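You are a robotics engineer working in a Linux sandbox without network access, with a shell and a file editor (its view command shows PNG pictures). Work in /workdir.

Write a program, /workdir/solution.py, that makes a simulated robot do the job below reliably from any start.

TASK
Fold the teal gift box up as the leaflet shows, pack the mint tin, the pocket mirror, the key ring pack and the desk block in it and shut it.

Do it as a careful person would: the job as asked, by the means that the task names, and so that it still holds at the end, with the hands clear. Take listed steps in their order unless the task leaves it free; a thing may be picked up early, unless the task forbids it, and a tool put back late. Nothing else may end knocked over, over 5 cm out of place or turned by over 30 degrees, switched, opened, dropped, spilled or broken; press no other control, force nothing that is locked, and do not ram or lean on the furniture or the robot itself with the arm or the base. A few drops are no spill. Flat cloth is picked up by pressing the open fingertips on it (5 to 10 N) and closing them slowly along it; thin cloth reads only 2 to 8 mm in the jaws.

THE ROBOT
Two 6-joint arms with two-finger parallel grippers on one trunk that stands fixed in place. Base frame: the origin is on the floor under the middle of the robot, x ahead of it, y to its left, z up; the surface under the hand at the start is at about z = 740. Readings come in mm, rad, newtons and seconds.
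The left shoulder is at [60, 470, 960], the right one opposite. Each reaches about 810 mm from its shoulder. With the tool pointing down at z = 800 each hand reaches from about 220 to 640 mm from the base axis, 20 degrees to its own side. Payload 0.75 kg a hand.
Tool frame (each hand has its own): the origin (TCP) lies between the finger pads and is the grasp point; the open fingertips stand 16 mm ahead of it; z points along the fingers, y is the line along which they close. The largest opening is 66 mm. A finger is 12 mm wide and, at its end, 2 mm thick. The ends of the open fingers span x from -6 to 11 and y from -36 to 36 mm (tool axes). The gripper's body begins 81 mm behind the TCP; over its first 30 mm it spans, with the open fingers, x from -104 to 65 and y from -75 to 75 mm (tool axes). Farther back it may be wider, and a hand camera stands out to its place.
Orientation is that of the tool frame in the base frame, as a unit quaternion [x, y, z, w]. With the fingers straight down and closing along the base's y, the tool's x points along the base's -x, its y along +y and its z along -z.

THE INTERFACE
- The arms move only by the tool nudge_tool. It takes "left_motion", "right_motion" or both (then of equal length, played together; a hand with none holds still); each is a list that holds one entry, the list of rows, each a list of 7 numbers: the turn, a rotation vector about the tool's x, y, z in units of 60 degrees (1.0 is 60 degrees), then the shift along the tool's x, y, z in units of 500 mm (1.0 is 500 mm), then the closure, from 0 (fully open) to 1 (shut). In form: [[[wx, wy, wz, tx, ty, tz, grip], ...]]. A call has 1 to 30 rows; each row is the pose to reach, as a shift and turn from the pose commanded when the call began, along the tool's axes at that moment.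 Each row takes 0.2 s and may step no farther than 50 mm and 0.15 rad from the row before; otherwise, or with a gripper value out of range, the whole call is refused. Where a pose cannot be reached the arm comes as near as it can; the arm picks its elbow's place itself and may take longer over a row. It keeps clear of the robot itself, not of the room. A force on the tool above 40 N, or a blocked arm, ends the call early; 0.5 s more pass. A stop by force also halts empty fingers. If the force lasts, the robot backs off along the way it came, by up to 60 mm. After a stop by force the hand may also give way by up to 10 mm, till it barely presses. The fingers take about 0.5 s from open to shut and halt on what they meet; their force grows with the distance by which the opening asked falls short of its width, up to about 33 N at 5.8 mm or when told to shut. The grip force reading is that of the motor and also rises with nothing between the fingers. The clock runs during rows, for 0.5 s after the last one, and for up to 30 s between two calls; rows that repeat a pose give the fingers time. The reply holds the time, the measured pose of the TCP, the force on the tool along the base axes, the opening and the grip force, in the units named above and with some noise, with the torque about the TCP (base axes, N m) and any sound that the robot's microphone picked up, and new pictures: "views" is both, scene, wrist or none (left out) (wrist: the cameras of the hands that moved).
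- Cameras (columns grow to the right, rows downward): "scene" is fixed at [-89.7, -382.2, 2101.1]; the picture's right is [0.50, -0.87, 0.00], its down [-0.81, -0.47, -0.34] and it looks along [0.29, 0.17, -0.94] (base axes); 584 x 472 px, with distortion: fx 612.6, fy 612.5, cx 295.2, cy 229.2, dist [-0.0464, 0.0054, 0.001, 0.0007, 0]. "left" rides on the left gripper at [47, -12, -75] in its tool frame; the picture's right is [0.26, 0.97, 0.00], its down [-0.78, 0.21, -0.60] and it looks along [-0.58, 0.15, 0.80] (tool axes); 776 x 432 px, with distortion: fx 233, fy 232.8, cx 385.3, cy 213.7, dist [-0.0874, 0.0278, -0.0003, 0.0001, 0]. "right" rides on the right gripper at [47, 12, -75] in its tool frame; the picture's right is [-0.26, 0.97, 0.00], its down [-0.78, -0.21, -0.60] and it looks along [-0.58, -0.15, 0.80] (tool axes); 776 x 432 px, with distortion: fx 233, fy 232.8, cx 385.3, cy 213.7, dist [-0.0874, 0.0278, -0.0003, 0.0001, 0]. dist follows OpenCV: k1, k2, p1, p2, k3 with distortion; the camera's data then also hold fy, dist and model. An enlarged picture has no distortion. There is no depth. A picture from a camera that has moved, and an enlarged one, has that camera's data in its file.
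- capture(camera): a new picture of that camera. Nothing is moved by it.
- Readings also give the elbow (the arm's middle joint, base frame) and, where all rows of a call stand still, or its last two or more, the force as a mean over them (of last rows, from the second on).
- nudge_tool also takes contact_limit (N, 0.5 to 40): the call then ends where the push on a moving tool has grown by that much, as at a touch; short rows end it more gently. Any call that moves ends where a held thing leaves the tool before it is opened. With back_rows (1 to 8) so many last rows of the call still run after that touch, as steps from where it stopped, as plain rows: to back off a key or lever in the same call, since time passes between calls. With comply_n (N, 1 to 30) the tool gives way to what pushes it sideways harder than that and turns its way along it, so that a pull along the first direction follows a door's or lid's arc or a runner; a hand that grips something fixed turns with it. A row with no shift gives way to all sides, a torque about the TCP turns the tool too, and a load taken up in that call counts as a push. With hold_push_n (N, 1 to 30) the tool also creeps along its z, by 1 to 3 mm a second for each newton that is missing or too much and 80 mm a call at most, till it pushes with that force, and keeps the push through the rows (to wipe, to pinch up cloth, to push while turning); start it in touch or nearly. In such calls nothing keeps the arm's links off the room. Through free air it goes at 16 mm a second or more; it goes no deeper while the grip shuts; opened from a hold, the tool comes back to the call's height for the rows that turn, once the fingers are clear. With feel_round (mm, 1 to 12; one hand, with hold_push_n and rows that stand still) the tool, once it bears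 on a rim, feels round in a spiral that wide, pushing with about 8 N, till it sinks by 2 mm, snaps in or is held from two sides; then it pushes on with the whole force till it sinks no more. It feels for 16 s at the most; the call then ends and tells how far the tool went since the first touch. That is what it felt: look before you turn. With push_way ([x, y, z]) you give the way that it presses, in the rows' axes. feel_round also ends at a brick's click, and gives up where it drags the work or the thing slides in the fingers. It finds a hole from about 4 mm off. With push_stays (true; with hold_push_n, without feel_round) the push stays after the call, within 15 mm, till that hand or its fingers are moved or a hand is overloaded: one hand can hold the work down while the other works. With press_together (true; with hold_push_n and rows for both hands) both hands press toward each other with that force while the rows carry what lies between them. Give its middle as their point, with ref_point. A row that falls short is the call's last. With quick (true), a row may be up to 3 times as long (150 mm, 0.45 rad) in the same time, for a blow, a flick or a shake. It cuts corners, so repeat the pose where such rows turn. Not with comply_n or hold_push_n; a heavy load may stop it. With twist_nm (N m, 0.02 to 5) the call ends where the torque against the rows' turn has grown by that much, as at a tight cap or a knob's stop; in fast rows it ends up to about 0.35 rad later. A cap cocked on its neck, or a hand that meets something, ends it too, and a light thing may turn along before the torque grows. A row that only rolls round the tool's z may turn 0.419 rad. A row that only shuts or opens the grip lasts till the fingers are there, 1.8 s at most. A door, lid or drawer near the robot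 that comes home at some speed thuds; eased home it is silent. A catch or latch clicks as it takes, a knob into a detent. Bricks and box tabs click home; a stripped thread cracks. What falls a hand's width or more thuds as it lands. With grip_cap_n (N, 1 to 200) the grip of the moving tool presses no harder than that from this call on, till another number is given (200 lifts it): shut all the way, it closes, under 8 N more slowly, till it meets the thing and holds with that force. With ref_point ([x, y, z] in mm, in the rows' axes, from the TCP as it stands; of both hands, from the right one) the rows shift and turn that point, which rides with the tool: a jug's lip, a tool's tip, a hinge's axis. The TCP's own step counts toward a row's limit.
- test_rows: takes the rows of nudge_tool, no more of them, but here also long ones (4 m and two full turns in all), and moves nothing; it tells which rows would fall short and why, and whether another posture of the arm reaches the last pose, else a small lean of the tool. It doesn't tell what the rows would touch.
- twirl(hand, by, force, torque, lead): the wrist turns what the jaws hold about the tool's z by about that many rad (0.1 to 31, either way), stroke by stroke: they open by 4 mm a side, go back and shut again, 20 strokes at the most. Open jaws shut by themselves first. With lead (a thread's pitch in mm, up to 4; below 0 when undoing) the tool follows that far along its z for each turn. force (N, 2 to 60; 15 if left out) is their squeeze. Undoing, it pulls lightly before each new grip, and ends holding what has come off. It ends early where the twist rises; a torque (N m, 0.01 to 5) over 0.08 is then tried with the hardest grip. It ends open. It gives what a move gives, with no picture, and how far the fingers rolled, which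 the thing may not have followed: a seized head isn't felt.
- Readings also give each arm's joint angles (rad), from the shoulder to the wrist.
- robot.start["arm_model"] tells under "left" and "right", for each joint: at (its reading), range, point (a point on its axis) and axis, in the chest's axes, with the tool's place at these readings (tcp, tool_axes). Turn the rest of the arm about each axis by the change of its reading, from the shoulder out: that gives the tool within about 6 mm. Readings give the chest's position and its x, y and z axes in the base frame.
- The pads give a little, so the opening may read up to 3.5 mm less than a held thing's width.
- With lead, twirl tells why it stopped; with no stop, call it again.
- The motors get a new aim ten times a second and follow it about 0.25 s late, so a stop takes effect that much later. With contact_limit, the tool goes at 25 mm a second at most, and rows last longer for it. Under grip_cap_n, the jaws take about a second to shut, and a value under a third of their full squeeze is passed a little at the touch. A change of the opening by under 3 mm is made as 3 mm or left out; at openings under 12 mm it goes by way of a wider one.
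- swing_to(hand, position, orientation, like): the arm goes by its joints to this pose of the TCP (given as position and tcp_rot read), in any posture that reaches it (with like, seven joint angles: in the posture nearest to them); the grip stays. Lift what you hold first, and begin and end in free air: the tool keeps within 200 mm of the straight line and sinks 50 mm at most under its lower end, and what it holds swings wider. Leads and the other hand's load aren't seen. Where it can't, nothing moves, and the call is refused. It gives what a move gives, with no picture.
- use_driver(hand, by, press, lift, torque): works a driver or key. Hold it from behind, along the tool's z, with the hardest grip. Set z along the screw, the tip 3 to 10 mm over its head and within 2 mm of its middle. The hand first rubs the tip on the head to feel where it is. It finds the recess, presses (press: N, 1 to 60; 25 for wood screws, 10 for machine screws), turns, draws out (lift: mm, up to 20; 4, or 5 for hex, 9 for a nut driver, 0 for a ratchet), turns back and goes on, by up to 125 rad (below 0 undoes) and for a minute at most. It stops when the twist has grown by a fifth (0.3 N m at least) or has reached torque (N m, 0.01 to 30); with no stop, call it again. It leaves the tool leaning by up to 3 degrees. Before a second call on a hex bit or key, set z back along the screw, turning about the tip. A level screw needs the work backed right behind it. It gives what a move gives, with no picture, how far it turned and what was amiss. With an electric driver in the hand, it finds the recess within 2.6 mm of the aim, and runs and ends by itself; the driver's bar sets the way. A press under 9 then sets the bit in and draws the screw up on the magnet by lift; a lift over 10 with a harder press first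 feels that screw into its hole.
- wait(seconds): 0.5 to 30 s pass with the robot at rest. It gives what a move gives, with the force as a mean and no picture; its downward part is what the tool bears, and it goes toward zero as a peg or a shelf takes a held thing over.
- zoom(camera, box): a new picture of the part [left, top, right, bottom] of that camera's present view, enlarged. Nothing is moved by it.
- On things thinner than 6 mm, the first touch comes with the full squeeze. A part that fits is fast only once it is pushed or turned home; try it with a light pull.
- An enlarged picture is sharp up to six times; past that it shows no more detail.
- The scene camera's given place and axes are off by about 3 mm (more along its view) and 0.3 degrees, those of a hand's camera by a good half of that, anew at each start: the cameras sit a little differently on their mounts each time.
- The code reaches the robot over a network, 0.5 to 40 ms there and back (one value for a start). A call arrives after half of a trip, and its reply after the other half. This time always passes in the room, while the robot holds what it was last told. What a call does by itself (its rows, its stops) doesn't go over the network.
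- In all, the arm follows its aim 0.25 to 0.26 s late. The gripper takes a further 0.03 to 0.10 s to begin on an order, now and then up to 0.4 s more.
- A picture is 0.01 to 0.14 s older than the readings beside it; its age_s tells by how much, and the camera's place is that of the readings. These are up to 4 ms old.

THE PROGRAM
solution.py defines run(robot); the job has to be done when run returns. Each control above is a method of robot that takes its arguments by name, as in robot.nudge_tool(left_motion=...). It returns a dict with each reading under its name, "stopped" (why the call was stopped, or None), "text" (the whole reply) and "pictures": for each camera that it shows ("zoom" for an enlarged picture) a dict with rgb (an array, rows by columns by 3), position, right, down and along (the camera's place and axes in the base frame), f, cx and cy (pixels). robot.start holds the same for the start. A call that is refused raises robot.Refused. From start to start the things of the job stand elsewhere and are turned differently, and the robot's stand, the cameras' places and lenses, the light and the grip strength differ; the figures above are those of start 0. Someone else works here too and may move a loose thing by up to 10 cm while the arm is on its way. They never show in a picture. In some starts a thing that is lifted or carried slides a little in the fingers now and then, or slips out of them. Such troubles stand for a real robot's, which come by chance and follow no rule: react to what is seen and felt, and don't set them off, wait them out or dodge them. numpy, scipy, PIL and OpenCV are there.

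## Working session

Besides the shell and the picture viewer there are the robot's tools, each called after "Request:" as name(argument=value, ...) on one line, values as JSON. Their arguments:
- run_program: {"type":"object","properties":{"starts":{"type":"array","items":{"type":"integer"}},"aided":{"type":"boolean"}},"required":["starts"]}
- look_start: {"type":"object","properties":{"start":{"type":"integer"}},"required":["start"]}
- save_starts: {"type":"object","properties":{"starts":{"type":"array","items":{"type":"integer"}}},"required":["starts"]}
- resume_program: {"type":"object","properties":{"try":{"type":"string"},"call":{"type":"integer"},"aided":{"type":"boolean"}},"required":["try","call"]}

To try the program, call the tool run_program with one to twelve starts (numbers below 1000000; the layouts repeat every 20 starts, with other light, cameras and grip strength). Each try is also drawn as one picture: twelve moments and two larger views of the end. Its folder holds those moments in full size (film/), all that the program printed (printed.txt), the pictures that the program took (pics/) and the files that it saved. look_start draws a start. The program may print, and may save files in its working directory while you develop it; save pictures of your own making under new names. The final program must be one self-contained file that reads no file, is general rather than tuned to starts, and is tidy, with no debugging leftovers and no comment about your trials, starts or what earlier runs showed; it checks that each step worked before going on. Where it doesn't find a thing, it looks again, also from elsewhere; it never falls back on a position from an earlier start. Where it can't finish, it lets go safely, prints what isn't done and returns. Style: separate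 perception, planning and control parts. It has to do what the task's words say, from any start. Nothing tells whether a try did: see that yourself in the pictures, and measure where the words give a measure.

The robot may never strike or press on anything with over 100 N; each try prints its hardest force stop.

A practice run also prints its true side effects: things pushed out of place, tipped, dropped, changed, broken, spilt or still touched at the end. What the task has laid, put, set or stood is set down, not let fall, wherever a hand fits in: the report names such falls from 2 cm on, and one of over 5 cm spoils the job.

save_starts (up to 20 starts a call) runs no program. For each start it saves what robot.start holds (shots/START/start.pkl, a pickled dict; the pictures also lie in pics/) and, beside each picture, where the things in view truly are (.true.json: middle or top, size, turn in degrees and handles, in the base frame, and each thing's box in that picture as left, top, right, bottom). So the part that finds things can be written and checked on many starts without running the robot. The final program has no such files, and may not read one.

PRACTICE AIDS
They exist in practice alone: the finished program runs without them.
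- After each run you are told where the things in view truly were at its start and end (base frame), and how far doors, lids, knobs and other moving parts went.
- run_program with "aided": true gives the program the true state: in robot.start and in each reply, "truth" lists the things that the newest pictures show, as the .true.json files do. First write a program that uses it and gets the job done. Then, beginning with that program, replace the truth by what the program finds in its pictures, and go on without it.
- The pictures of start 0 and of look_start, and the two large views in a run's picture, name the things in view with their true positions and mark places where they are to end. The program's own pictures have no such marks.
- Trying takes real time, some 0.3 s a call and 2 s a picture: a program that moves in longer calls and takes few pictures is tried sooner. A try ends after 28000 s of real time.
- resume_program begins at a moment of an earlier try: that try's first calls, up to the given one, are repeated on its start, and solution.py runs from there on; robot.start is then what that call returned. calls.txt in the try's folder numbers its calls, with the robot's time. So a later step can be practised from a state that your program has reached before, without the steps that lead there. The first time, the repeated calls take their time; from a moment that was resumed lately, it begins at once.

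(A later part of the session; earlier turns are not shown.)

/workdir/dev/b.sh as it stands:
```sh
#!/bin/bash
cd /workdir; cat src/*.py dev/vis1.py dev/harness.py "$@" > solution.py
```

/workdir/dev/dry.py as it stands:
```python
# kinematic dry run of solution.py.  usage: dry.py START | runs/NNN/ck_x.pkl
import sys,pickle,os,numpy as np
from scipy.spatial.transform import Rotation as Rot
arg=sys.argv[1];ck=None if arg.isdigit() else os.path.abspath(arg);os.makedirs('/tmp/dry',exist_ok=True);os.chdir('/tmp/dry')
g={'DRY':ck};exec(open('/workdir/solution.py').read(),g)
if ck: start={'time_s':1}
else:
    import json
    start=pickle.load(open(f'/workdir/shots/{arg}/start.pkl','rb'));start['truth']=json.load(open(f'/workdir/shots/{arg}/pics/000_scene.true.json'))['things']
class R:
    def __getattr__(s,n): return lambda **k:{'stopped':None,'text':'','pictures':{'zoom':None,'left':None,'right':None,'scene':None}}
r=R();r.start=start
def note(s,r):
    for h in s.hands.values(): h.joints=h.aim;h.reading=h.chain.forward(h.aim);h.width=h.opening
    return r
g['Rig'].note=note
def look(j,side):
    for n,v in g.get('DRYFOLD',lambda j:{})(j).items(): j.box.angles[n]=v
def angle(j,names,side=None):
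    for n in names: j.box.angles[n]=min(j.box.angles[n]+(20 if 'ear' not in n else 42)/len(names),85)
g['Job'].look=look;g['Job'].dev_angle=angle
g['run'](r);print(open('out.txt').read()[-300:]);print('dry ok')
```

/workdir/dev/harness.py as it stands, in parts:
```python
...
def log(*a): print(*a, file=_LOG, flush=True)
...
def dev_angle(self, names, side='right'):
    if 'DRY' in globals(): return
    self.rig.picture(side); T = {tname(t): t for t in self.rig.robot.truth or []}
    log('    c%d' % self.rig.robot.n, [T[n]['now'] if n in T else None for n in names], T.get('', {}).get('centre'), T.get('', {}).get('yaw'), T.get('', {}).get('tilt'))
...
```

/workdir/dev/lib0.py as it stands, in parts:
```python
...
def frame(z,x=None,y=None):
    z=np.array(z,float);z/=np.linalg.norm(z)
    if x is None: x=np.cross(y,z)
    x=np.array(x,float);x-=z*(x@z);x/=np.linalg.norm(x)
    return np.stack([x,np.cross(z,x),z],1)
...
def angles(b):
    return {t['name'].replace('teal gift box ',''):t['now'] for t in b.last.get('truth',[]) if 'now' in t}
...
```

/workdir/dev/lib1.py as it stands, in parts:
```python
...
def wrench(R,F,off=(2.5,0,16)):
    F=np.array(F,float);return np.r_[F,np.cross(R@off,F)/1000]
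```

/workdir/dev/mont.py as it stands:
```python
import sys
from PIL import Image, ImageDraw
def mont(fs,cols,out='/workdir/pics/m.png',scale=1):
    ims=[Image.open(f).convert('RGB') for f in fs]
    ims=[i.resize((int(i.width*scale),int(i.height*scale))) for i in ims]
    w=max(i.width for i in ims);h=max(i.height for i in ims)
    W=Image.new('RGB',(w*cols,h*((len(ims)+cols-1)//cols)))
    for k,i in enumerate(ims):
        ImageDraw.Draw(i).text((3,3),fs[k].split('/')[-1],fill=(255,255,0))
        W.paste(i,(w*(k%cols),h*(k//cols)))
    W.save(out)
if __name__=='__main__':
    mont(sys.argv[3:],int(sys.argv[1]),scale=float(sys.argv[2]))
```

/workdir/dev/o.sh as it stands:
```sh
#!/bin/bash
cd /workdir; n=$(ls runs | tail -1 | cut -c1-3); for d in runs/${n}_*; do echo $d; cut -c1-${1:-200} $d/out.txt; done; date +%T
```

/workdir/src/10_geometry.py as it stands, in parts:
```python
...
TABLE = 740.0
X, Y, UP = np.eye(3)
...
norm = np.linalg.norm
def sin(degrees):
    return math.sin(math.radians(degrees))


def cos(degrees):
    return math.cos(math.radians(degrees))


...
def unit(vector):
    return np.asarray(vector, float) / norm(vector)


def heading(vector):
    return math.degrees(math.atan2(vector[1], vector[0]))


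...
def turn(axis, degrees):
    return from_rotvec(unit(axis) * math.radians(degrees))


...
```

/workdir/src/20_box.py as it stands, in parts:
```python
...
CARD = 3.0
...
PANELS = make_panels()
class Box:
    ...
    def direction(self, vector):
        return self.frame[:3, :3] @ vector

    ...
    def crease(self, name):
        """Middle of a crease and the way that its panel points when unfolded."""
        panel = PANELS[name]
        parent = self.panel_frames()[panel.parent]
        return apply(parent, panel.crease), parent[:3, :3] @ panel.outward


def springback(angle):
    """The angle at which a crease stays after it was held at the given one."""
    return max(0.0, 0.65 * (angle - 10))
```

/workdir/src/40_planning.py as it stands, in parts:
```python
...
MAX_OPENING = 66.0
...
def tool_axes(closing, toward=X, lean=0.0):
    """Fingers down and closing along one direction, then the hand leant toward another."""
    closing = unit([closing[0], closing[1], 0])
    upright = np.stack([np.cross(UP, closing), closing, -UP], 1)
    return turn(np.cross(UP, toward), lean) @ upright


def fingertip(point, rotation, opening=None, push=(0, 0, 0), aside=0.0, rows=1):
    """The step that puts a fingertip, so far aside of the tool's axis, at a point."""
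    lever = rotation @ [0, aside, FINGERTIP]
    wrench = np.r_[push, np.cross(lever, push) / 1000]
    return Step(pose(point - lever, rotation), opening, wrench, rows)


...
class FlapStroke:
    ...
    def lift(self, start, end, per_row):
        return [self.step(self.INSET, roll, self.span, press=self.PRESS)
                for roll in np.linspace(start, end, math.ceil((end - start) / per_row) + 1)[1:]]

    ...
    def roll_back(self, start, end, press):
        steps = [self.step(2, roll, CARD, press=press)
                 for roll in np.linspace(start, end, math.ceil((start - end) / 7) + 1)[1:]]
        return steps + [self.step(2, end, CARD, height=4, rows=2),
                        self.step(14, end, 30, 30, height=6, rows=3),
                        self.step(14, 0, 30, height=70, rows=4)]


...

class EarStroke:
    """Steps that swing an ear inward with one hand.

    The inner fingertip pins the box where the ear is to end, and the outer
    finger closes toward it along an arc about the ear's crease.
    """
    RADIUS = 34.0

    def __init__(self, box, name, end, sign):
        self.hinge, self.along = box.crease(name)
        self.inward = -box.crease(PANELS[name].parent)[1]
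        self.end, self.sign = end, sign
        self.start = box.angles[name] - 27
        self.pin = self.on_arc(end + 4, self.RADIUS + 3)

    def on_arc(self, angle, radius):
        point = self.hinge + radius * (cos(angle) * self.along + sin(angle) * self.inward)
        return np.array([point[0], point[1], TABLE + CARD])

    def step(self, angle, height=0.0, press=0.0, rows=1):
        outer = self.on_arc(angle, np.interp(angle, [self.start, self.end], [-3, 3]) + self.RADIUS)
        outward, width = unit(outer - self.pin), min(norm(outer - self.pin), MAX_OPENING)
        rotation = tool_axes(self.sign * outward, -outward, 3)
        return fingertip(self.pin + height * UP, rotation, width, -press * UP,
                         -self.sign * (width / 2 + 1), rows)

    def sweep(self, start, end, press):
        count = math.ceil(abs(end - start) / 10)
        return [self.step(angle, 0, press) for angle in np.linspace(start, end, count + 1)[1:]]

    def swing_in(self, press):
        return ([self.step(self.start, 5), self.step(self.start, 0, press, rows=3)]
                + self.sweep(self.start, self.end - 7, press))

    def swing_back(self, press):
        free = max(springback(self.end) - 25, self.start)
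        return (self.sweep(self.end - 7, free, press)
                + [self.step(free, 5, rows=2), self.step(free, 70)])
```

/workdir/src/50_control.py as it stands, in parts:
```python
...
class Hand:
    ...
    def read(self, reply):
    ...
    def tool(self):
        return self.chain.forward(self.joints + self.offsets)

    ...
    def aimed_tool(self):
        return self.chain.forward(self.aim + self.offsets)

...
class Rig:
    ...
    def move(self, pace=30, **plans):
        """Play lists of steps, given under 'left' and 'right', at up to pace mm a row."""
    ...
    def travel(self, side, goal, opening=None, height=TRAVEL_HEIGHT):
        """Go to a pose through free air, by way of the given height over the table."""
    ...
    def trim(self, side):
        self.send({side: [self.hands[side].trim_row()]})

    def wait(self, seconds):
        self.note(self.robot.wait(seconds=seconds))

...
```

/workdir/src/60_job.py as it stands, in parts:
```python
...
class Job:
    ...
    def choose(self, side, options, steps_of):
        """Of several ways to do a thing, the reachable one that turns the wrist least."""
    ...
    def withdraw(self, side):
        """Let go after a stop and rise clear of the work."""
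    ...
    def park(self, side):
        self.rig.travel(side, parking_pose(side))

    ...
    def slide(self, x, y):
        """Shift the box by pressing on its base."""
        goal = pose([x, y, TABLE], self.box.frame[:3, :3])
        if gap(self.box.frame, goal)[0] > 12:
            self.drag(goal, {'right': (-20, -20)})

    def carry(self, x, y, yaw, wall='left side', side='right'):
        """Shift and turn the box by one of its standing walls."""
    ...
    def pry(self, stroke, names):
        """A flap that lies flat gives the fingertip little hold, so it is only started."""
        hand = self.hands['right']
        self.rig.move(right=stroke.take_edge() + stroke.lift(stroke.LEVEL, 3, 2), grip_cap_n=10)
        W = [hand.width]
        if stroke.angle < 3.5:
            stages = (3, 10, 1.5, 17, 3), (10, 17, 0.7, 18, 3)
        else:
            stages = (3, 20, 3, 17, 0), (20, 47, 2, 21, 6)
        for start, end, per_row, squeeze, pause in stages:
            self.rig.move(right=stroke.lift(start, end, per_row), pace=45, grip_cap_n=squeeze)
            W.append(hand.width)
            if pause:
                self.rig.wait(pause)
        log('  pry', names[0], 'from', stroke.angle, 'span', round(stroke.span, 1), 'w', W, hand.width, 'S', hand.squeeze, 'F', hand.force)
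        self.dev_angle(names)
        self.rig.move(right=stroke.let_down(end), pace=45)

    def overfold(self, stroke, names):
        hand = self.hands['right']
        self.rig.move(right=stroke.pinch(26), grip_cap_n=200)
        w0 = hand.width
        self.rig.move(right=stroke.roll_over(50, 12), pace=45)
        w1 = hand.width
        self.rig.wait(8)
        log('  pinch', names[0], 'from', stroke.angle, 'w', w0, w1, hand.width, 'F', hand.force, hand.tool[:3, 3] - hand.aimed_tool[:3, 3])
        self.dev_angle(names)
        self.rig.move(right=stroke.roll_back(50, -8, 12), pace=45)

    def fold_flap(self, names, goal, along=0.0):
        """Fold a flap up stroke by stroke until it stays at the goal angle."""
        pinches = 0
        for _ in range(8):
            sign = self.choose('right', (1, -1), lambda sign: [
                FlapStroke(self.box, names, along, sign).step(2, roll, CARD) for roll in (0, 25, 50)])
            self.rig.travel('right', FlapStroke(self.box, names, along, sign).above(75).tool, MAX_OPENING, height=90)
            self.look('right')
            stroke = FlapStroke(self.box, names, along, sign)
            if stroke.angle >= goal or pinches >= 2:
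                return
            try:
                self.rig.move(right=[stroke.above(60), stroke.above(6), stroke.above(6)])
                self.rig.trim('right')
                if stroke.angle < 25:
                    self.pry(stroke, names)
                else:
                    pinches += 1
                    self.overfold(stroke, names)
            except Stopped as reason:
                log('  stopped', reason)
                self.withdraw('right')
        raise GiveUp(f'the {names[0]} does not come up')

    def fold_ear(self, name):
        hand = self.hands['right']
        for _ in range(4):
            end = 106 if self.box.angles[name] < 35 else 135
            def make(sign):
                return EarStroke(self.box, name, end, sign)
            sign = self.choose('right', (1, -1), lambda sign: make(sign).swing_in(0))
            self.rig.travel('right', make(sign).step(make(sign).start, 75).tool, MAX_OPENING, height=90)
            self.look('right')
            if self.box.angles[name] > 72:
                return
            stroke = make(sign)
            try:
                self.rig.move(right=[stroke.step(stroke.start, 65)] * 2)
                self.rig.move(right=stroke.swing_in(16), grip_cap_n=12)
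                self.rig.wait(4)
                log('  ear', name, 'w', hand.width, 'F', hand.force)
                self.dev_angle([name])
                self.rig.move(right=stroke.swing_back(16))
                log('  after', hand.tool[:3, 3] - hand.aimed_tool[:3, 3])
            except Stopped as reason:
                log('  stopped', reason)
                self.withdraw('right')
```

```bash
cd /workdir && ls runs/033_start10/pics | grep png | tr '\n' ' '; ls runs/033_start10/film
```

```text
089_zoom.png 096_right.png 106_right.png 110_right.png 120_right.png 123_right.png 132_right.png 135_right.png 142_right.png 146_right.png 147_zoom.png 154_right.png 158_right.png 162_right.png 166_right.png 170_right.png 174_right.png 178_right.png 179_zoom.png 00_121s.png
01_128s.png
02_144s.png
03_154s.png
04_162s.png
05_182s.png
06_194s.png
07_221s.png
08_235s.png
09_248s.png
10_276s.png
11_278s.png
```

```bash
cd /workdir && P=runs/033_start10/pics; python3 dev/mont.py 2 0.8 $P/154_right.png $P/158_right.png $P/166_right.png $P/174_right.png $P/178_right.png $P/179_zoom.png && echo ok
```

```text
ok
```

View /workdir/pics/m.png

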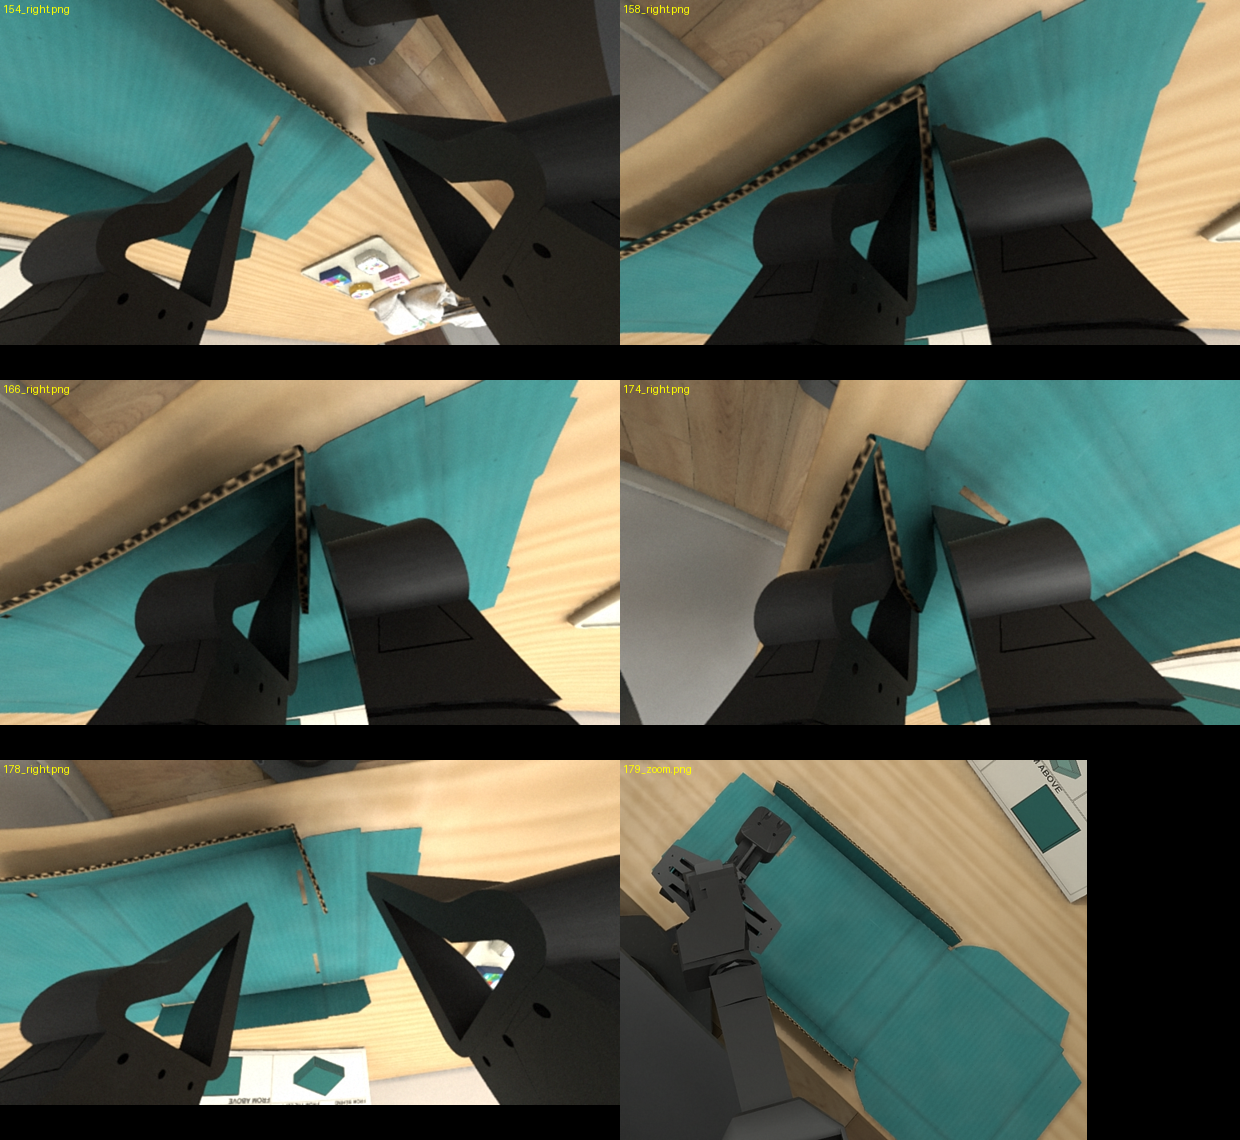

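```bash
cd /workdir && python3 - <<'E'
s=open('src/40_planning.py').read()
a=s.index('class EarStroke:')
s=s[:a]+'''class EarStroke:
    """Steps that swing an ear inward with one hand.

    The inner fingertip pins the box where the ear is to end, and the outer
    finger closes toward it along an arc about the ear's crease. The hand leans
    more and more away from the side wall on the way.
    """
    PRESS = 24.0

    def __init__(self, box, name, sign):
        self.hinge, self.along = box.crease(name)
        self.inward = -box.crease(PANELS[name].parent)[1]
        self.sign = sign
        self.start = box.angles[name] - 27
        self.end, self.lean = (104, 0) if box.angles[name] < 35 else (134, 18)
        self.radius = min(31.5 / sin((self.end + 4 - self.start) / 2), 42)
        self.pin = self.on_arc(self.end + 4, self.radius + 3)

    def on_arc(self, angle, radius):
        point = self.hinge + radius * (cos(angle) * self.along + sin(angle) * self.inward)
        return np.array([point[0], point[1], TABLE + CARD])

    def step(self, angle, height=0.0, press=0.0, rows=1):
        share = (angle - self.start) / (self.end - self.start)
        outer = self.on_arc(angle, self.radius + 6 * share - 3)
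        outward, width = unit(outer - self.pin), min(norm(outer - self.pin), MAX_OPENING)
        away = unit(((outer + self.pin) / 2 - self.hinge) * [1, 1, 0])
        lean = self.lean * min(1.3 * share, 1)
        rotation = turn(np.cross(UP, away), lean) @ tool_axes(self.sign * outward, -outward, 3)
        return fingertip(self.pin + (height + 6 * sin(lean)) * UP, rotation, width, -press * UP,
                         -self.sign * (width / 2 + 1), rows)

    def sweep(self, start, end, press):
        count = math.ceil(abs(end - start) / 10)
        return [self.step(angle, 0, press) for angle in np.linspace(start, end, count + 1)[1:]]

    def swing_in(self):
        return ([self.step(self.start, 5), self.step(self.start, 0, self.PRESS, rows=3)]
                + self.sweep(self.start, self.end - 7, self.PRESS))

    def swing_back(self):
        free = max(springback(self.end) - 20, self.start)
        return (self.sweep(self.end - 7, free, self.PRESS)
                + [self.step(free, 5, rows=2), self.step(free, 70)])
'''
open('src/40_planning.py','w').write(s)
s=open('src/60_job.py').read()
a=s.index('    def fold_ear(')
s=s[:a]+'''    def fold_ear(self, name):
        hand = self.hands['right']
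        for _ in range(4):
            sign = self.choose('right', (1, -1), lambda sign: EarStroke(self.box, name, sign).swing_in())
            stroke = EarStroke(self.box, name, sign)
            self.rig.travel('right', stroke.step(stroke.start, 75).tool, MAX_OPENING, height=90)
            self.look('right')
            if self.box.angles[name] > 72:
                return
            stroke = EarStroke(self.box, name, sign)
            try:
                self.rig.move(right=[stroke.step(stroke.start, 65)] * 2)
                self.rig.move(right=stroke.swing_in(), grip_cap_n=15)
                self.rig.wait(4)
                log('  ear', name, stroke.end, 'w', hand.width, 'S', hand.squeeze, 'F', hand.force)
                self.dev_angle([name, PANELS[name].parent])
                self.rig.move(right=stroke.swing_back())
                self.box.angles[name] = springback(stroke.end)
            except Stopped as reason:
                log('  stopped', reason)
                self.withdraw('right')
'''
open('src/60_job.py','w').write(s)
E
cat > dev/s1.py <<'E'
def st_ears(j):
    j.carry(370, -190, 180)
    for n in ('right front ear', 'left front ear', 'left back ear', 'right back ear'): j.fold_ear(n)
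STAGES = [('cal', dev_calibrate), ('slide', lambda j: j.slide(min(j.box.frame[0, 3], 335), min(j.box.frame[1, 3], -190))),
          ('far', lambda j: j.fold_flap(['left side'], 76)),
          ('near', lambda j: (j.carry(386, -200, 174), j.fold_flap(['right side'], 76, along=-65))),
          ('ears', st_ears),
          ('inner', lambda j: j.fold_flap(['wall top', 'inner wall'], 60)),
          ]
E
dev/b.sh dev/s1.py; python3 dev/dry.py runs/033_start10/ck_near.pkl | tail -3
```

```text
end wall 1

dry ok
```

Request:
resume_program(try="033_start10", call=115, aided=true)

```text
start 10: the program ran to its end; ended at 554 s after 171 calls; force stops 0; side effects: none; picture: runs/034_start10/film.png
truly, at the start (base frame, mm): teal gift box middle [406.0, -191.0, 741.0], turned 162.0 degrees; mint tin middle [429.0, 176.0, 752.0], turned -10.0 degrees; teal gift box inside top [405.0, -192.0, 743.0], turned 162.0 degrees; pocket mirror middle [531.0, 258.0, 752.0], turned 7.0 degrees; key ring pack middle [451.0, 276.0, 752.0], turned -16.0 degrees; desk block middle [507.0, 157.0, 752.0], turned -17.0 degrees; teal gift box right side middle [290.0, -153.0, 741.0], turned to 0.0 degrees (shut 90.0, open 0.0); teal gift box right front ear middle [329.0, -32.0, 741.0], turned to -0.0 degrees (shut 90.0, open 0.0); teal gift box front wall middle [445.0, -70.0, 741.0], turned to -0.0 degrees (shut 90.0, open 0.0); teal gift box wall top middle [454.0, -43.0, 741.0], turned to -0.0 degrees (shut 90.0, open 0.0); order tray middle [480.0, 217.0, 744.0], turned -13.0 degrees; teal gift box inner wall middle [462.0, -17.0, 741.0], turned to 0.0 degrees (shut 90.0, open 0.0); teal gift box right back ear middle [251.0, -273.0, 741.0], turned to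 0.0 degrees (shut 90.0, open 0.0); teal gift box back wall middle [366.0, -311.0, 741.0], turned to -0.0 degrees (shut 90.0, open 0.0); white printed t-shirt middle [536.0, 465.0, 764.0], its own corners (two of the hem, then the upper outer ends) [[529.0, 495.0, 741.0], [517.0, 473.0, 741.0], [560.0, 416.0, 741.0], [456.0, 481.0, 747.0]], the middle of its top edge [597.0, 466.0, 750.0], 23% lying open; teal gift box left side middle [521.0, -228.0, 741.0], turned to 0.0 degrees (shut 90.0, open 0.0)
truly, at the end (base frame, mm): teal gift box middle [375.0, -259.0, 742.0], turned -178.0 degrees; mint tin middle [429.0, 176.0, 752.0], turned -10.0 degrees; teal gift box inside top [375.0, -260.0, 743.0], turned -178.0 degrees; pocket mirror middle [531.0, 258.0, 752.0], turned 7.0 degrees; key ring pack middle [451.0, 276.0, 752.0], turned -16.0 degrees; desk block middle [507.0, 157.0, 752.0], turned -17.0 degrees; teal gift box inner wall middle [368.0, -76.0, 743.0], turned to 1.2 degrees (shut 90.0, open 0.0); teal gift box wall top middle [369.0, -103.0, 742.0], turned to 1.2 degrees (shut 90.0, open 0.0); teal gift box front wall middle [370.0, -132.0, 742.0], turned to -0.0 degrees (shut 90.0, open 0.0); teal gift box left front ear middle [446.0, -148.0, 772.0], turned to 71.8 degrees (shut 90.0, open 0.0); teal gift box right front ear middle [297.0, -156.0, 772.0], turned to 76.2 degrees (shut 90.0, open 0.0); teal gift box left side middle [477.0, -255.0, 766.0], turned to 77.0 degrees (shut 90.0, open 0.0); teal gift box right side middle [273.0, -262.0, 766.0], turned to 77.4 degrees (shut 90.0, open 0.0); teal gift box left back ear middle [455.0, -363.0, 772.0], turned to 71.2 degrees (shut 90.0, open 0.0); teal gift box right back ear middle [303.0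, -368.0, 772.0], turned to 71.7 degrees (shut 90.0, open 0.0); order tray middle [480.0, 217.0, 744.0], turned -13.0 degrees
truly, parts that move: teal gift box right side turns from 90 (shut) to 0 (open) degrees: 0 at the start, 0 to 134.5 on the way, 77.4 at the end; teal gift box right front ear turns from 90 (shut) to 0 (open) degrees: -0 at the start, -0.7 to 135.9 on the way, 76.2 at the end; teal gift box front wall turns from 90 (shut) to 0 (open) degrees: -0 at the start, -0.1 to 0.4 on the way, -0 at the end; teal gift box wall top turns from 90 (shut) to 0 (open) degrees: -0 at the start, -0.1 to 12.7 on the way, 1.2 at the end; teal gift box inner wall turns from 90 (shut) to 0 (open) degrees: 0 at the start, 0 to 13.5 on the way, 1.2 at the end; teal gift box right back ear turns from 90 (shut) to 0 (open) degrees: 0 at the start, -0.6 to 127.7 on the way, 71.7 at the end; teal gift box back wall turns from 90 (shut) to 0 (open) degrees: -0 at the start, -0.3 to 0.2 on the way, -0 at the end; teal gift box left side turns from 90 (shut) to 0 (open) degrees: 0 at the start, 0 to 85.3 on the way, 77 at the end
```

```bash
cd /workdir && dev/o.sh
```

```text
runs/034_start10
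resumed /workdir/runs/033_start10/ck_near.pkl
t235 c121 box [ 370.7 -189.3] 180.0 rs=79 ls=79 rfe=-1 lfe=-1 lbe=-1
  ear right front ear 104 w 8.4 S 1.0 F [-0.2  0.8 24.6]
    c125 [110.8, 84.4] [370.0, -188.0, 741.0] 180.0 0
t249 c128 box [ 370.4 -189.5] 179.9 rs=79 ls=79 rfe=62 lfe=-1 lbe=-1
  ear right front ear 134 w 7.5 S 0.0 F [ 0.7  3.9 19. ]
    c132 [135.9, 78.6] [370.0, -190.0, 741.0] 180.0 0
t263 c135 box [ 368.9 -191.9] 180.1 rs=78 ls=79 rfe=78 lfe=-1 lbe=-1
t266 c137 box [ 368.9 -191.9] 180.1 rs=78 ls=79 rfe=78 lfe=-1 lbe=-1
  ear left front ear 104 w 7.8 S 0.0 F [ 3.9  5.5 20.9]
    c141 [97.9, 84.4] [370.0, -192.0, 741.0] -180.0 0
t280 c144 box [ 369.1 -193.7] 180.0 rs=78 ls=80 rfe=77 lfe=55 lbe=-1
  ear left front ear 134 w 7.5 S 0.1 F [ 7.2  9.  19.7]
    c148 [125.8, 77.9] [369.0, -194.0, 741.0] -180.0 0
t293 c151 box [ 369.8 -197.3] 179.9 rs=78 ls=78 rfe=77 lfe=72 lbe=-1
  ear left front ear 134 w 8.7 S 0.1 F [ 3.7  6.8 21.1]
    c155 [124.4, 76.6] [369.0, -197.0, 741.0] 180.0 0
t307 c158 box [ 371.3 -199.4] 179.7 rs=78 ls=76 rfe=77 lfe=73 lbe=-1
t310 c160 box [ 371.2 -199.3] 179.7 rs=78 ls=76 rfe=77 lfe=73 lbe=-1
  ear left back ear 104 w 6.6 S 0.1 F [-4.6 -4.5 20.3]
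    c164 [96.3, 84.7] [372.0, -199.0, 741.0] 180.0 0
t324 c167 box [ 371.6 -197.5] 179.8 rs=78 ls=80 rfe=77 lfe=73 lbe=54
  ear left back ear 134 w 6.0 S 0.0 F [-6.9 -5.2 23.5]
    c171 [121.3, 78.2] [375.0, -195.0, 741.0] 179.0 0
t338 c174 box [ 374.9 -193.5] 179.5 rs=78 ls=78 rfe=77 lfe=73 lbe=69
  ear left back ear 134 w 6.6 S 0.0 F [-6.3 -6.4 22.8]
    c178 [123.0, 77.2] [377.0, -192.0, 741.0] 179.0 0
t352 c181 box [ 377.6 -190.2] 179.3 rs=78 ls=77 rfe=77 lfe=73 lbe=72
t355 c183 box [ 377.6 -190.3] 179.2 rs=78 ls=77 rfe=77 lfe=73 lbe=72
  ear right back ear 104 w 6.6 S 0.0 F [-4.7 -4.9 21.8]
    c187 [99.0, 85.3] [378.0, -190.0, 741.0] 179.0 0
t369 c190 box [ 378.3 -188.9] 179.2 rs=80 ls=77 rfe=77 lfe=73 rbe=55 lbe=72
  ear right back ear 134 w 9.3 S 0.1 F [-3. -5. 20.]
    c194 [127.7, 78.0] [380.0, -189.0, 741.0] 179.0 0
t382 c197 box [ 378.6 -186.1] 179.1 rs=77 ls=77 rfe=77 lfe=73 rbe=73 lbe=72
box [ 378.6 -186.1] 179.1 rs=77 ls=77 rfe=77 lfe=73 rbe=73 lbe=72
CKPT ears call 198 t 382.5 wall 332
t386 c200 box [ 378.5 -186.3] 179.1 rs=77 ls=77 rfe=77 lfe=73 rbe=73 lbe=72
  pry wall top from -0.1 span 58.0 w [61.2, 60.6, 60.0] 60.0 S 15.1 F [ 4.1  9.4 29.2]
    c208 [11.7, 12.3] [379.0, -185.0, 742.0] 179.0 0
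t407 c211 box [ 379.1 -193.6] 179.6 iw=1 rs=77 ls=77 rfe=77 lfe=72 rbe=72 lbe=72
  pry wall top from 1.3 span 58.0 w [60.3, 60.0, 59.1] 59.1 S 15.5 F [ 6.1 10.7 27. ]
    c219 [12.2, 13.0] [379.0, -193.0, 741.0] 180.0 0
t428 c222 box [ 378.8 -203.4] 180.0 wt=1 iw=1 rs=77 ls=77 rfe=77 lfe=72 rbe=72 lbe=72
  pry wall top from 2.3 span 58.0 w [60.6, 60.3, 59.4] 59.4 S 15.0 F [ 6.8 11.  27.5]
    c230 [12.7, 13.5] [379.0, -203.0, 741.0] 180.0 0
t449 c233 box [ 378.3 -213.1] 180.6 wt=1 iw=1 rs=77 ls=77 rfe=77 lfe=72 rbe=72 lbe=72
  pry wall top from 2.6 span 57.9 w [59.4, 58.8, 58.2] 58.2 S 15.5 F [ 6.5 10.8 27.2]
    c241 [12.4, 13.2] [378.0, -213.0, 742.0] -179.0 0
t471 c244 box [ 377.4 -222.3] 180.9 wt=1 iw=1 rs=77 ls=77 rfe=76 lfe=72 rbe=72 lbe=71
  pry wall top from 2.3 span 58.0 w [59.7, 59.1, 58.5] 58.5 S 15.8 F [ 6.4 10.4 27.6]
    c252 [12.4, 13.1] [377.0, -222.0, 742.0] -179.0 0
t492 c255 box [ 376.8 -230.8] 181.1 wt=1 iw=1 rs=77 ls=77 rfe=76 lfe=72 rbe=72 lbe=71
  pry wall top from 2.5 span 58.0 w [59.7, 59.4, 58.8] 58.5 S 15.2 F [ 5.8  9.9 27.5]
    c263 [12.5, 13.2] [377.0, -231.0, 741.0] -179.0 0
t513 c266 box [ 375.6 -240.5] 181.4 wt=1 iw=1 rs=77 ls=77 rfe=76 lfe=72 rbe=72 lbe=71
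  pry wall top from 2.3 span 58.0 w [59.7, 59.4, 58.8] 58.5 S 15.1 F [ 4.9  9.2 28.2]
    c274 [12.4, 13.1] [376.0, -240.0, 741.0] -179.0 0
t534 c277 box [ 375.4 -250.3] 181.9 wt=1 iw=1 rs=77 ls=77 rfe=76 lfe=72 rbe=72 lbe=71
  pry wall top from 2.2 span 58.0 w [60.6, 60.0, 59.4] 59.1 S 15.8 F [ 5.1  8.2 29.3]
    c285 [12.5, 13.2] [375.0, -250.0, 741.0] -178.0 0
Traceback (most recent call last):
  File "solution.py", line 990, in run
    f(job)
    ~^^^^^
  File "solution.py", line 1004, in <lambda>
    ('inner', lambda j: j.fold_flap(['wall top', 'inner wall'], 60)),
                        ~~~~~~~~~~~^^^^^^^^^^^^^^^^^^^^^^^^^^^^^^^^
  File "solution.py", line 795, in fold_flap
    raise GiveUp(f'the {names[0]} does not come up')
<run_path>.GiveUp: the wall top does not come up

end wall 701
11:04:08
```

```bash
cd /workdir
python3 - <<'E'
s=open('src/40_planning.py').read()
s+='''

class Hold:
    """Steps that pin the box with the closed fingers, leant away from the other hand."""
    PRESS = 30.0

    def __init__(self, box, spot, away, lean=25):
        self.point = box.point(*spot, CARD + 6 * sin(lean))
        self.rotation = tool_axes(np.cross(away, UP), away, lean)

    def above(self):
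        return fingertip(self.point + 85 * UP, self.rotation, 0)

    def press(self, brace=np.zeros(3), rows=1):
        return fingertip(self.point, self.rotation, push=brace - self.PRESS * UP, rows=rows)

    def take(self):
        return [fingertip(self.point + 4 * UP, self.rotation), self.press(rows=4)]

    def leave(self):
        return [fingertip(self.point + 4 * UP, self.rotation, rows=3), self.above()]


class FrontWall:
    """Steps that raise the front wall and roll the inner wall over the ears.

    The outer finger holds the front wall and the inner fingertip guides the
    inner wall. Their places are given as (out from the crease, up from the table).
    """
    LEAN, GRIP = 38.0, 42.0

    def __init__(self, box, sign):
        crease, self.outward = box.crease('front wall')
        self.origin, self.sign = crease - CARD / 2 * UP, sign
        self.rest = box.angles['front wall']

    def step(self, outer, lean, width, push=(0, 0), opening=None, rows=1):
        rotation = tool_axes(self.sign * self.outward, self.outward, lean)
        point = self.origin + outer[0] * self.outward + outer[1] * UP
        return fingertip(point, rotation, width if opening is None else opening,
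                         push[0] * self.outward + push[1] * UP, self.sign * width / 2, rows)

    def under(self, angle, rows=1):
        """The outer fingertip under the wall at this angle, with the push that it takes."""
        force = 0.5 * max(angle - max(self.rest, springback(angle)), 0)
        return self.step((self.GRIP * cos(angle) + 1.5, self.GRIP * sin(angle) + 1), self.LEAN,
                         MAX_OPENING, (-force * sin(angle), force * cos(angle)), rows=rows)

    def entry(self, distance):
        """The outer fingertip just outside the wall, drawn back along the tool."""
        start = (66, 1) if self.rest < 20 else (52 * cos(self.rest - 15), 52 * sin(self.rest - 15))
        return self.step((start[0] + distance * sin(self.LEAN), start[1] + distance * cos(self.LEAN)),
                         self.LEAN, MAX_OPENING)

    def raise_wall(self):
        scoop = [self.step((66, 1), self.LEAN, MAX_OPENING, (0, -4), rows=2),
                 self.step((50, 1), self.LEAN, MAX_OPENING, (-4, -2), rows=4),
                 self.step((45, 6), self.LEAN, MAX_OPENING, (-5, 3), rows=3)]
        angles = np.arange(20, 91, 10) if self.rest < 20 else np.linspace(self.rest, 90, 5)
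        return scoop * int(self.rest < 20) + [self.under(angle, rows=4) for angle in angles]

    def lower_wall(self):
        self.rest = springback(90)
        return [self.under(angle, rows=2) for angle in (75, 60, 45)] + [self.entry(0), self.entry(70)]

    def roll_over(self):
        steps = [self.step((1.5, 44), 44, MAX_OPENING, (-18, 0), rows=2),
                 self.step((1.5, 44), 46, 54, (-18, 0), rows=3)]
        for angle, push in ((150, (-18, 0)), (165, (-18, -2)), (180, (-17, -6)), (195, (-14, -11)),
                            (210, (-10, -16)), (225, (-6, -18)), (240, (-3, -18)), (255, (0, -15))):
            inner = np.array([-4 + 38 * cos(angle), 53 + 38 * sin(angle)])
            span = np.array([1.5, min(44, inner[1])]) - inner
            steps.append(self.step(inner + span, -heading(span), norm(span), push, rows=4))
        return steps

    def squeeze(self):
        return [self.step((1.5, 14), 0, 9.4, (0, -12), 0, rows=4), self.step((1.5, 14), 0, 9.4, (0, -12), 0, rows=6)]

    def leave(self):
        return [self.step((1.5, 14), 0, 9.4, opening=0, rows=2), self.step((14, 16), 0, 34, rows=3),
                self.step((14, 100), 0, 34)]
'''
s=s.replace("else (134, 18)","else (139, 18)")
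open('src/40_planning.py','w').write(s)
s=open('src/60_job.py').read()
a=s.index("        if stroke.angle < 3.5:"); b=s.index("        log('  pry'")
s=s[:a]+'''        if stroke.angle < 3.5 * len(names):
            stages = (3, 10, 1.5, 17, 3), (10, 17, 1, 18, 3), (17, 47, 1.2, 19, 6)
        else:
            stages = (3, 20, 3, 17, 0), (20, 47, 2, 20, 6)
        for start, end, per_row, squeeze, pause in stages:
            self.rig.move(right=stroke.lift(start, end, per_row), pace=45, grip_cap_n=squeeze)
            W.append(hand.width)
            if stroke.angle < 10 and hand.squeeze < 3:
                break
            if pause:
                self.rig.wait(pause)
'''+s[b:]
s=s.replace("def overfold(self, stroke, names):","def overfold(self, stroke, names, roll):").replace("stroke.roll_over(50, 12)","stroke.roll_over(roll, 12)").replace("stroke.roll_back(50, -8, 12)","stroke.roll_back(roll, springback(90 + roll) - 88 - 6 * (len(names) - 1), 12)")
s=s.replace("def fold_flap(self, names, goal, along=0.0):","def fold_flap(self, names, goal, along=0.0, roll=50):").replace("self.overfold(stroke, names)","self.overfold(stroke, names, roll)")
s=s.replace(".step(2, roll, CARD) for roll in (0, 25, 50)]",".step(2, part, CARD) for part in (0, 25, roll)]").replace("stroke.angle < 25","stroke.angle < 22")
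s+='''
    def raise_front(self, roll_over):
        left = self.hands['left']
        sign = self.choose('left', (1, -1), lambda sign: FrontWall(self.box, sign).raise_wall())
        hold = Hold(self.box, (0, 45), self.box.direction(Y))
        self.rig.travel('right', hold.above().tool, 0, height=90)
        self.rig.move(right=hold.take())
        self.rig.travel('left', FrontWall(self.box, sign).entry(90).tool, MAX_OPENING)
        self.look('left')
        plan = FrontWall(self.box, sign)
        self.rig.move(left=[plan.entry(70), plan.entry(8), plan.entry(8)], grip_cap_n=200)
        self.rig.trim('left')
        N = ['front wall', 'wall top', 'inner wall', 'left side', 'right side', 'left front ear', 'right front ear']

        def play(steps):
            self.rig.move(left=steps, right=[hold.press(-0.5 * step.wrench[:3] * [1, 1, 0]) for step in steps])
            log('   L', left.tool[:3, 3] - left.aimed_tool[:3, 3], left.force, 'w', left.width, left.squeeze, 'R', self.hands['right'].force)
            self.dev_angle(N, 'left')

        steps = plan.raise_wall()
        play(steps[:4])
        play(steps[4:])
        if roll_over:
            steps = plan.roll_over()
            for k in range(0, 10, 2):
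                play(steps[k:k + 2])
            play(plan.squeeze())
            play(plan.leave())
        else:
            self.rig.wait(6)
            play(plan.lower_wall())
        self.rig.move(right=hold.leave())
        self.park('left')
'''
open('src/60_job.py','w').write(s)
E
cat > dev/s1.py <<'E'
def st_ears(j):
    j.carry(370, -190, 180)
    for n in ('right front ear', 'left front ear', 'left back ear', 'right back ear'): j.fold_ear(n)
STAGES = [('cal', dev_calibrate), ('slide', lambda j: j.slide(min(j.box.frame[0, 3], 335), min(j.box.frame[1, 3], -190))),
          ('far', lambda j: j.fold_flap(['left side'], 76)),
          ('near', lambda j: (j.carry(386, -200, 174), j.fold_flap(['right side'], 76, along=-65))),
          ('ears', st_ears),
          ('inner', lambda j: j.fold_flap(['wall top', 'inner wall'], 58, roll=32)),
          ('raise', lambda j: (j.carry(330, -205, 180), j.raise_front(False))),
          ('front', lambda j: (j.carry(310, -145, 180), j.raise_front(True))),
          ]
E
dev/b.sh dev/s1.py; python3 dev/dry.py runs/034_start10/ck_ears.pkl | tail -3
```

```text
end wall 1

dry ok
```

Request:
resume_program(try="034_start10", call=198, aided=true)

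```text
start 10: the program ran to its end; ended at 533 s after 76 calls; force stops 0; side effects: none; picture: runs/035_start10/film.png
truly, at the start (base frame, mm): teal gift box middle [406.0, -191.0, 741.0], turned 162.0 degrees; mint tin middle [429.0, 176.0, 752.0], turned -10.0 degrees; teal gift box inside top [405.0, -192.0, 743.0], turned 162.0 degrees; pocket mirror middle [531.0, 258.0, 752.0], turned 7.0 degrees; key ring pack middle [451.0, 276.0, 752.0], turned -16.0 degrees; desk block middle [507.0, 157.0, 752.0], turned -17.0 degrees; teal gift box right side middle [290.0, -153.0, 741.0], turned to 0.0 degrees (shut 90.0, open 0.0); teal gift box right front ear middle [329.0, -32.0, 741.0], turned to -0.0 degrees (shut 90.0, open 0.0); teal gift box front wall middle [445.0, -70.0, 741.0], turned to -0.0 degrees (shut 90.0, open 0.0); teal gift box wall top middle [454.0, -43.0, 741.0], turned to -0.0 degrees (shut 90.0, open 0.0); order tray middle [480.0, 217.0, 744.0], turned -13.0 degrees; teal gift box inner wall middle [462.0, -17.0, 741.0], turned to 0.0 degrees (shut 90.0, open 0.0); teal gift box right back ear middle [251.0, -273.0, 741.0], turned to 0.0 degrees (shut 90.0, open 0.0); teal gift box back wall middle [366.0, -311.0, 741.0], turned to -0.0 degrees (shut 90.0, open 0.0); white printed t-shirt middle [536.0, 465.0, 764.0], its own corners (two of the hem, then the upper outer ends) [[529.0, 495.0, 741.0], [517.0, 473.0, 741.0], [560.0, 416.0, 741.0], [456.0, 481.0, 747.0]], the middle of its top edge [597.0, 466.0, 750.0], 23% lying open; teal gift box left side middle [521.0, -228.0, 741.0], turned to 0.0 degrees (shut 90.0, open 0.0)
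truly, at the end (base frame, mm): teal gift box middle [310.0, -144.0, 742.0], turned -179.0 degrees; mint tin middle [429.0, 176.0, 752.0], turned -10.0 degrees; teal gift box inside top [310.0, -146.0, 743.0], turned -179.0 degrees; pocket mirror middle [531.0, 258.0, 752.0], turned 7.0 degrees; key ring pack middle [451.0, 276.0, 752.0], turned -16.0 degrees; desk block middle [507.0, 157.0, 752.0], turned -17.0 degrees; teal gift box right back ear middle [232.0, -252.0, 774.0], turned to 72.1 degrees (shut 90.0, open 0.0); teal gift box left back ear middle [391.0, -250.0, 774.0], turned to 71.5 degrees (shut 90.0, open 0.0); teal gift box back wall middle [312.0, -271.0, 742.0], turned to 0.1 degrees (shut 90.0, open 0.0); teal gift box right side middle [206.0, -146.0, 765.0], turned to 71.0 degrees (shut 90.0, open 0.0); teal gift box left side middle [415.0, -143.0, 765.0], turned to 71.0 degrees (shut 90.0, open 0.0); teal gift box inner wall middle [309.0, -26.0, 810.0], turned to 63.3 degrees (shut 90.0, open 0.0); teal gift box right front ear middle [232.0, -44.0, 775.0], turned to 82.9 degrees (shut 90.0, open 0.0); teal gift box front wall middle [309.0, -29.0, 763.0], turned to 57.7 degrees (shut 90.0, open 0.0); teal gift box left front ear middle [386.0, -40.0, 775.0], turned to 80.0 degrees (shut 90.0, open 0.0); teal gift box lid middle [314.0, -393.0, 742.0], turned to -0.1 degrees (shut 90.0, open 0.0)
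truly, parts that move: teal gift box right side turns from 90 (shut) to 0 (open) degrees: 0 at the start, 0 to 86.7 on the way, 71 at the end; teal gift box right front ear turns from 90 (shut) to 0 (open) degrees: -0 at the start, -0.7 to 150 on the way, 82.9 at the end; teal gift box front wall turns from 90 (shut) to 0 (open) degrees: -0 at the start, -0.1 to 104.6 on the way, 57.7 at the end; teal gift box wall top turns from 90 (shut) to 0 (open) degrees: -0 at the start, -0.1 to 13.7 on the way, 1.5 at the end; teal gift box inner wall turns from 90 (shut) to 0 (open) degrees: 0 at the start, 0 to 107.5 on the way, 63.3 at the end; teal gift box right back ear turns from 90 (shut) to 0 (open) degrees: 0 at the start, -0.6 to 127.7 on the way, 72.1 at the end; teal gift box back wall turns from 90 (shut) to 0 (open) degrees: -0 at the start, -0.2 to 0.2 on the way, 0.1 at the end; teal gift box left side turns from 90 (shut) to 0 (open) degrees: 0 at the start, 0 to 85.3 on the way, 71 at the end
```

```bash
cd /workdir && dev/o.sh
```

```text
runs/035_start10
resumed /workdir/runs/034_start10/ck_ears.pkl
t386 c200 box [ 378.5 -186.3] 179.1 rs=77 ls=77 rfe=77 lfe=73 rbe=73 lbe=72
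  pry wall top from -0.1 span 58.0 w [60.6, 60.0, 59.4, 45.0] 45.0 S 7.5 F [ 1.5  4.5 20.1]
    c210 [2.5, 47.5] [378.0, -195.0, 742.0] 180.0 0
t419 c213 box [ 376.3 -198.4] 179.4 iw=25 rs=77 ls=77 rfe=77 lfe=72 rbe=72 lbe=72
  pinch wall top from 25.1 w 3.3 1.8 1.8 F [2.6 3.9 7.1] [-3.2  1.7  1.5]
    c219 [13.6, 107.5] [376.0, -203.0, 742.0] 180.0 0
t441 c222 box [ 376.3 -207.6] 179.8 iw=63 rs=77 ls=77 rfe=77 lfe=72 rbe=72 lbe=72
box [ 376.3 -207.6] 179.8 iw=63 rs=77 ls=77 rfe=77 lfe=72 rbe=72 lbe=72
CKPT inner call 223 t 441.2 wall 136
t460 c231 box [ 329.  -204.3] 180.1 iw=62 rs=77 ls=77 rfe=77 lfe=72 rbe=72 lbe=72
   L [4.7 2.4 2.7] [ 1.2  2.1 -6.1] w 66.0 0.2 R [-4.9 -8.2 31.3]
    c235 [28.3, 0.3, 62.5, 76.6, 77.4, 72.2, 76.7] [329.0, -204.0, 741.0] -180.0 0
   L [-11.  -16.8  24.1] [-2.1 10.2  5.2] w 66.0 0.4 R [ -3.9 -14.1  27.8]
    c237 [91.7, 3.4, 65.9, 74.6, 75.7, 96.9, 95.0] [330.0, -203.0, 741.0] -180.0 0
   L [-1.9  2.5  0.1] [ 2.6 -4.8 -2.1] w 66.0 0.1 R [-3.1 -4.4 33.4]
    c240 [40.7, 1.1, 63.2, 77.2, 76.2, 72.9, 77.5] [330.0, -202.0, 741.0] -180.0 0
box [ 329.8 -202.3] 180.4 fw=41 wt=1 iw=63 rs=76 ls=77 rfe=78 lfe=73 rbe=72 lbe=72
CKPT raise call 243 t 487.1 wall 228
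t505 c251 box [ 308.9 -145. ] 180.8 fw=41 wt=1 iw=63 rs=76 ls=76 rfe=77 lfe=73 rbe=72 lbe=72
   L [ -6.6 -11.7  14.8] [-1.8 10.7  2.4] w 66.0 0.6 R [ -3.9 -13.8  28.2]
    c255 [95.7, 1.8, 60.5, 73.8, 74.7, 112.0, 115.2] [309.0, -143.0, 741.0] -179.0 0
   L [ -6.2 -10.6  12.3] [-2.9 13.4  3. ] w 66.0 0.6 R [ -3.6 -13.7  29.1]
    c257 [103.4, 3.0, 60.5, 69.8, 71.8, 142.8, 150.0] [310.0, -143.0, 741.0] -179.0 0
   L [ -7.5 -12.8  13.9] [ 4.  -0.2 -1.3] w 54.6 1.3 R [ -3.6 -12.4  30.3]
    c259 [104.6, 4.1, 60.5, 67.3, 67.6, 142.2, 143.2] [310.0, -143.0, 741.0] -179.0 0
   L [-10.4 -19.2  19.8] [-1.3  9.6  5.7] w 45.9 0.6 R [ -2.9 -12.1  27.9]
    c261 [99.3, 2.8, 61.5, 67.5, 67.6, 119.1, 119.0] [310.0, -143.0, 741.0] -179.0 0
   L [ -4.3 -12.4  21.6] [-8.2 27.5 20.5] w 42.9 0.1 R [  0.2 -10.8  21.8]
    c263 [90.2, 3.6, 68.6, 67.8, 67.7, 105.8, 105.8] [310.0, -144.0, 741.0] -179.0 0
   L [ -3.9 -19.4  36.5] [ 0.6 -5.3 36.7] w 34.2 2.2 R [-2.7 -6.9 28.1]
    c265 [96.6, 3.3, 70.4, 70.9, 70.9, 117.1, 117.2] [310.0, -145.0, 741.0] -179.0 0
   L [ -4.2 -23.7  46.7] [  2.9 -12.3  35.7] w 33.6 32.3 R [-2.8 -3.7 29. ]
    c267 [92.4, 3.6, 75.3, 71.3, 71.3, 112.5, 112.5] [310.0, -145.0, 741.0] -179.0 0
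   L [ -3.7 -24.8  49.3] [ 1.1 -9.5 34.6] w 33.6 32.0 R [-3.  -3.5 28.4]
    c269 [90.5, 3.7, 76.8, 71.3, 71.2, 110.3, 110.4] [310.0, -145.0, 741.0] -179.0 0
   L [-3.3 -1.1 -1. ] [ 0.2 -1.4 -1.6] w 33.9 0.0 R [-3.4 -5.1 30.4]
    c271 [57.7, 1.5, 63.3, 71.0, 71.0, 80.0, 82.9] [310.0, -144.0, 741.0] -179.0 0
box [ 310.5 -144.4] 180.8 fw=58 wt=2 iw=63 rs=71 ls=71 rfe=83 lfe=80 rbe=72 lbe=72
CKPT front call 274 t 533.0 wall 329
end wall 329
11:17:23
```

```bash
cd /workdir && P=runs/035_start10/pics; ls $P | grep png | tr '\n' ' '; python3 dev/mont.py 2 0.75 $(ls $P/*left.png | sed -n '2p;3p;7p;8p;9p;10p;11p;12p') && echo ok
```

```text
242_zoom.png 244_right.png 256_right.png 259_right.png 266_right.png 269_right.png 270_zoom.png 279_left.png 283_left.png 285_left.png 288_left.png 292_zoom.png 300_left.png 304_left.png 306_left.png 309_left.png 311_left.png 313_left.png 315_left.png 317_left.png 319_left.png 321_left.png 324_zoom.png ok
```

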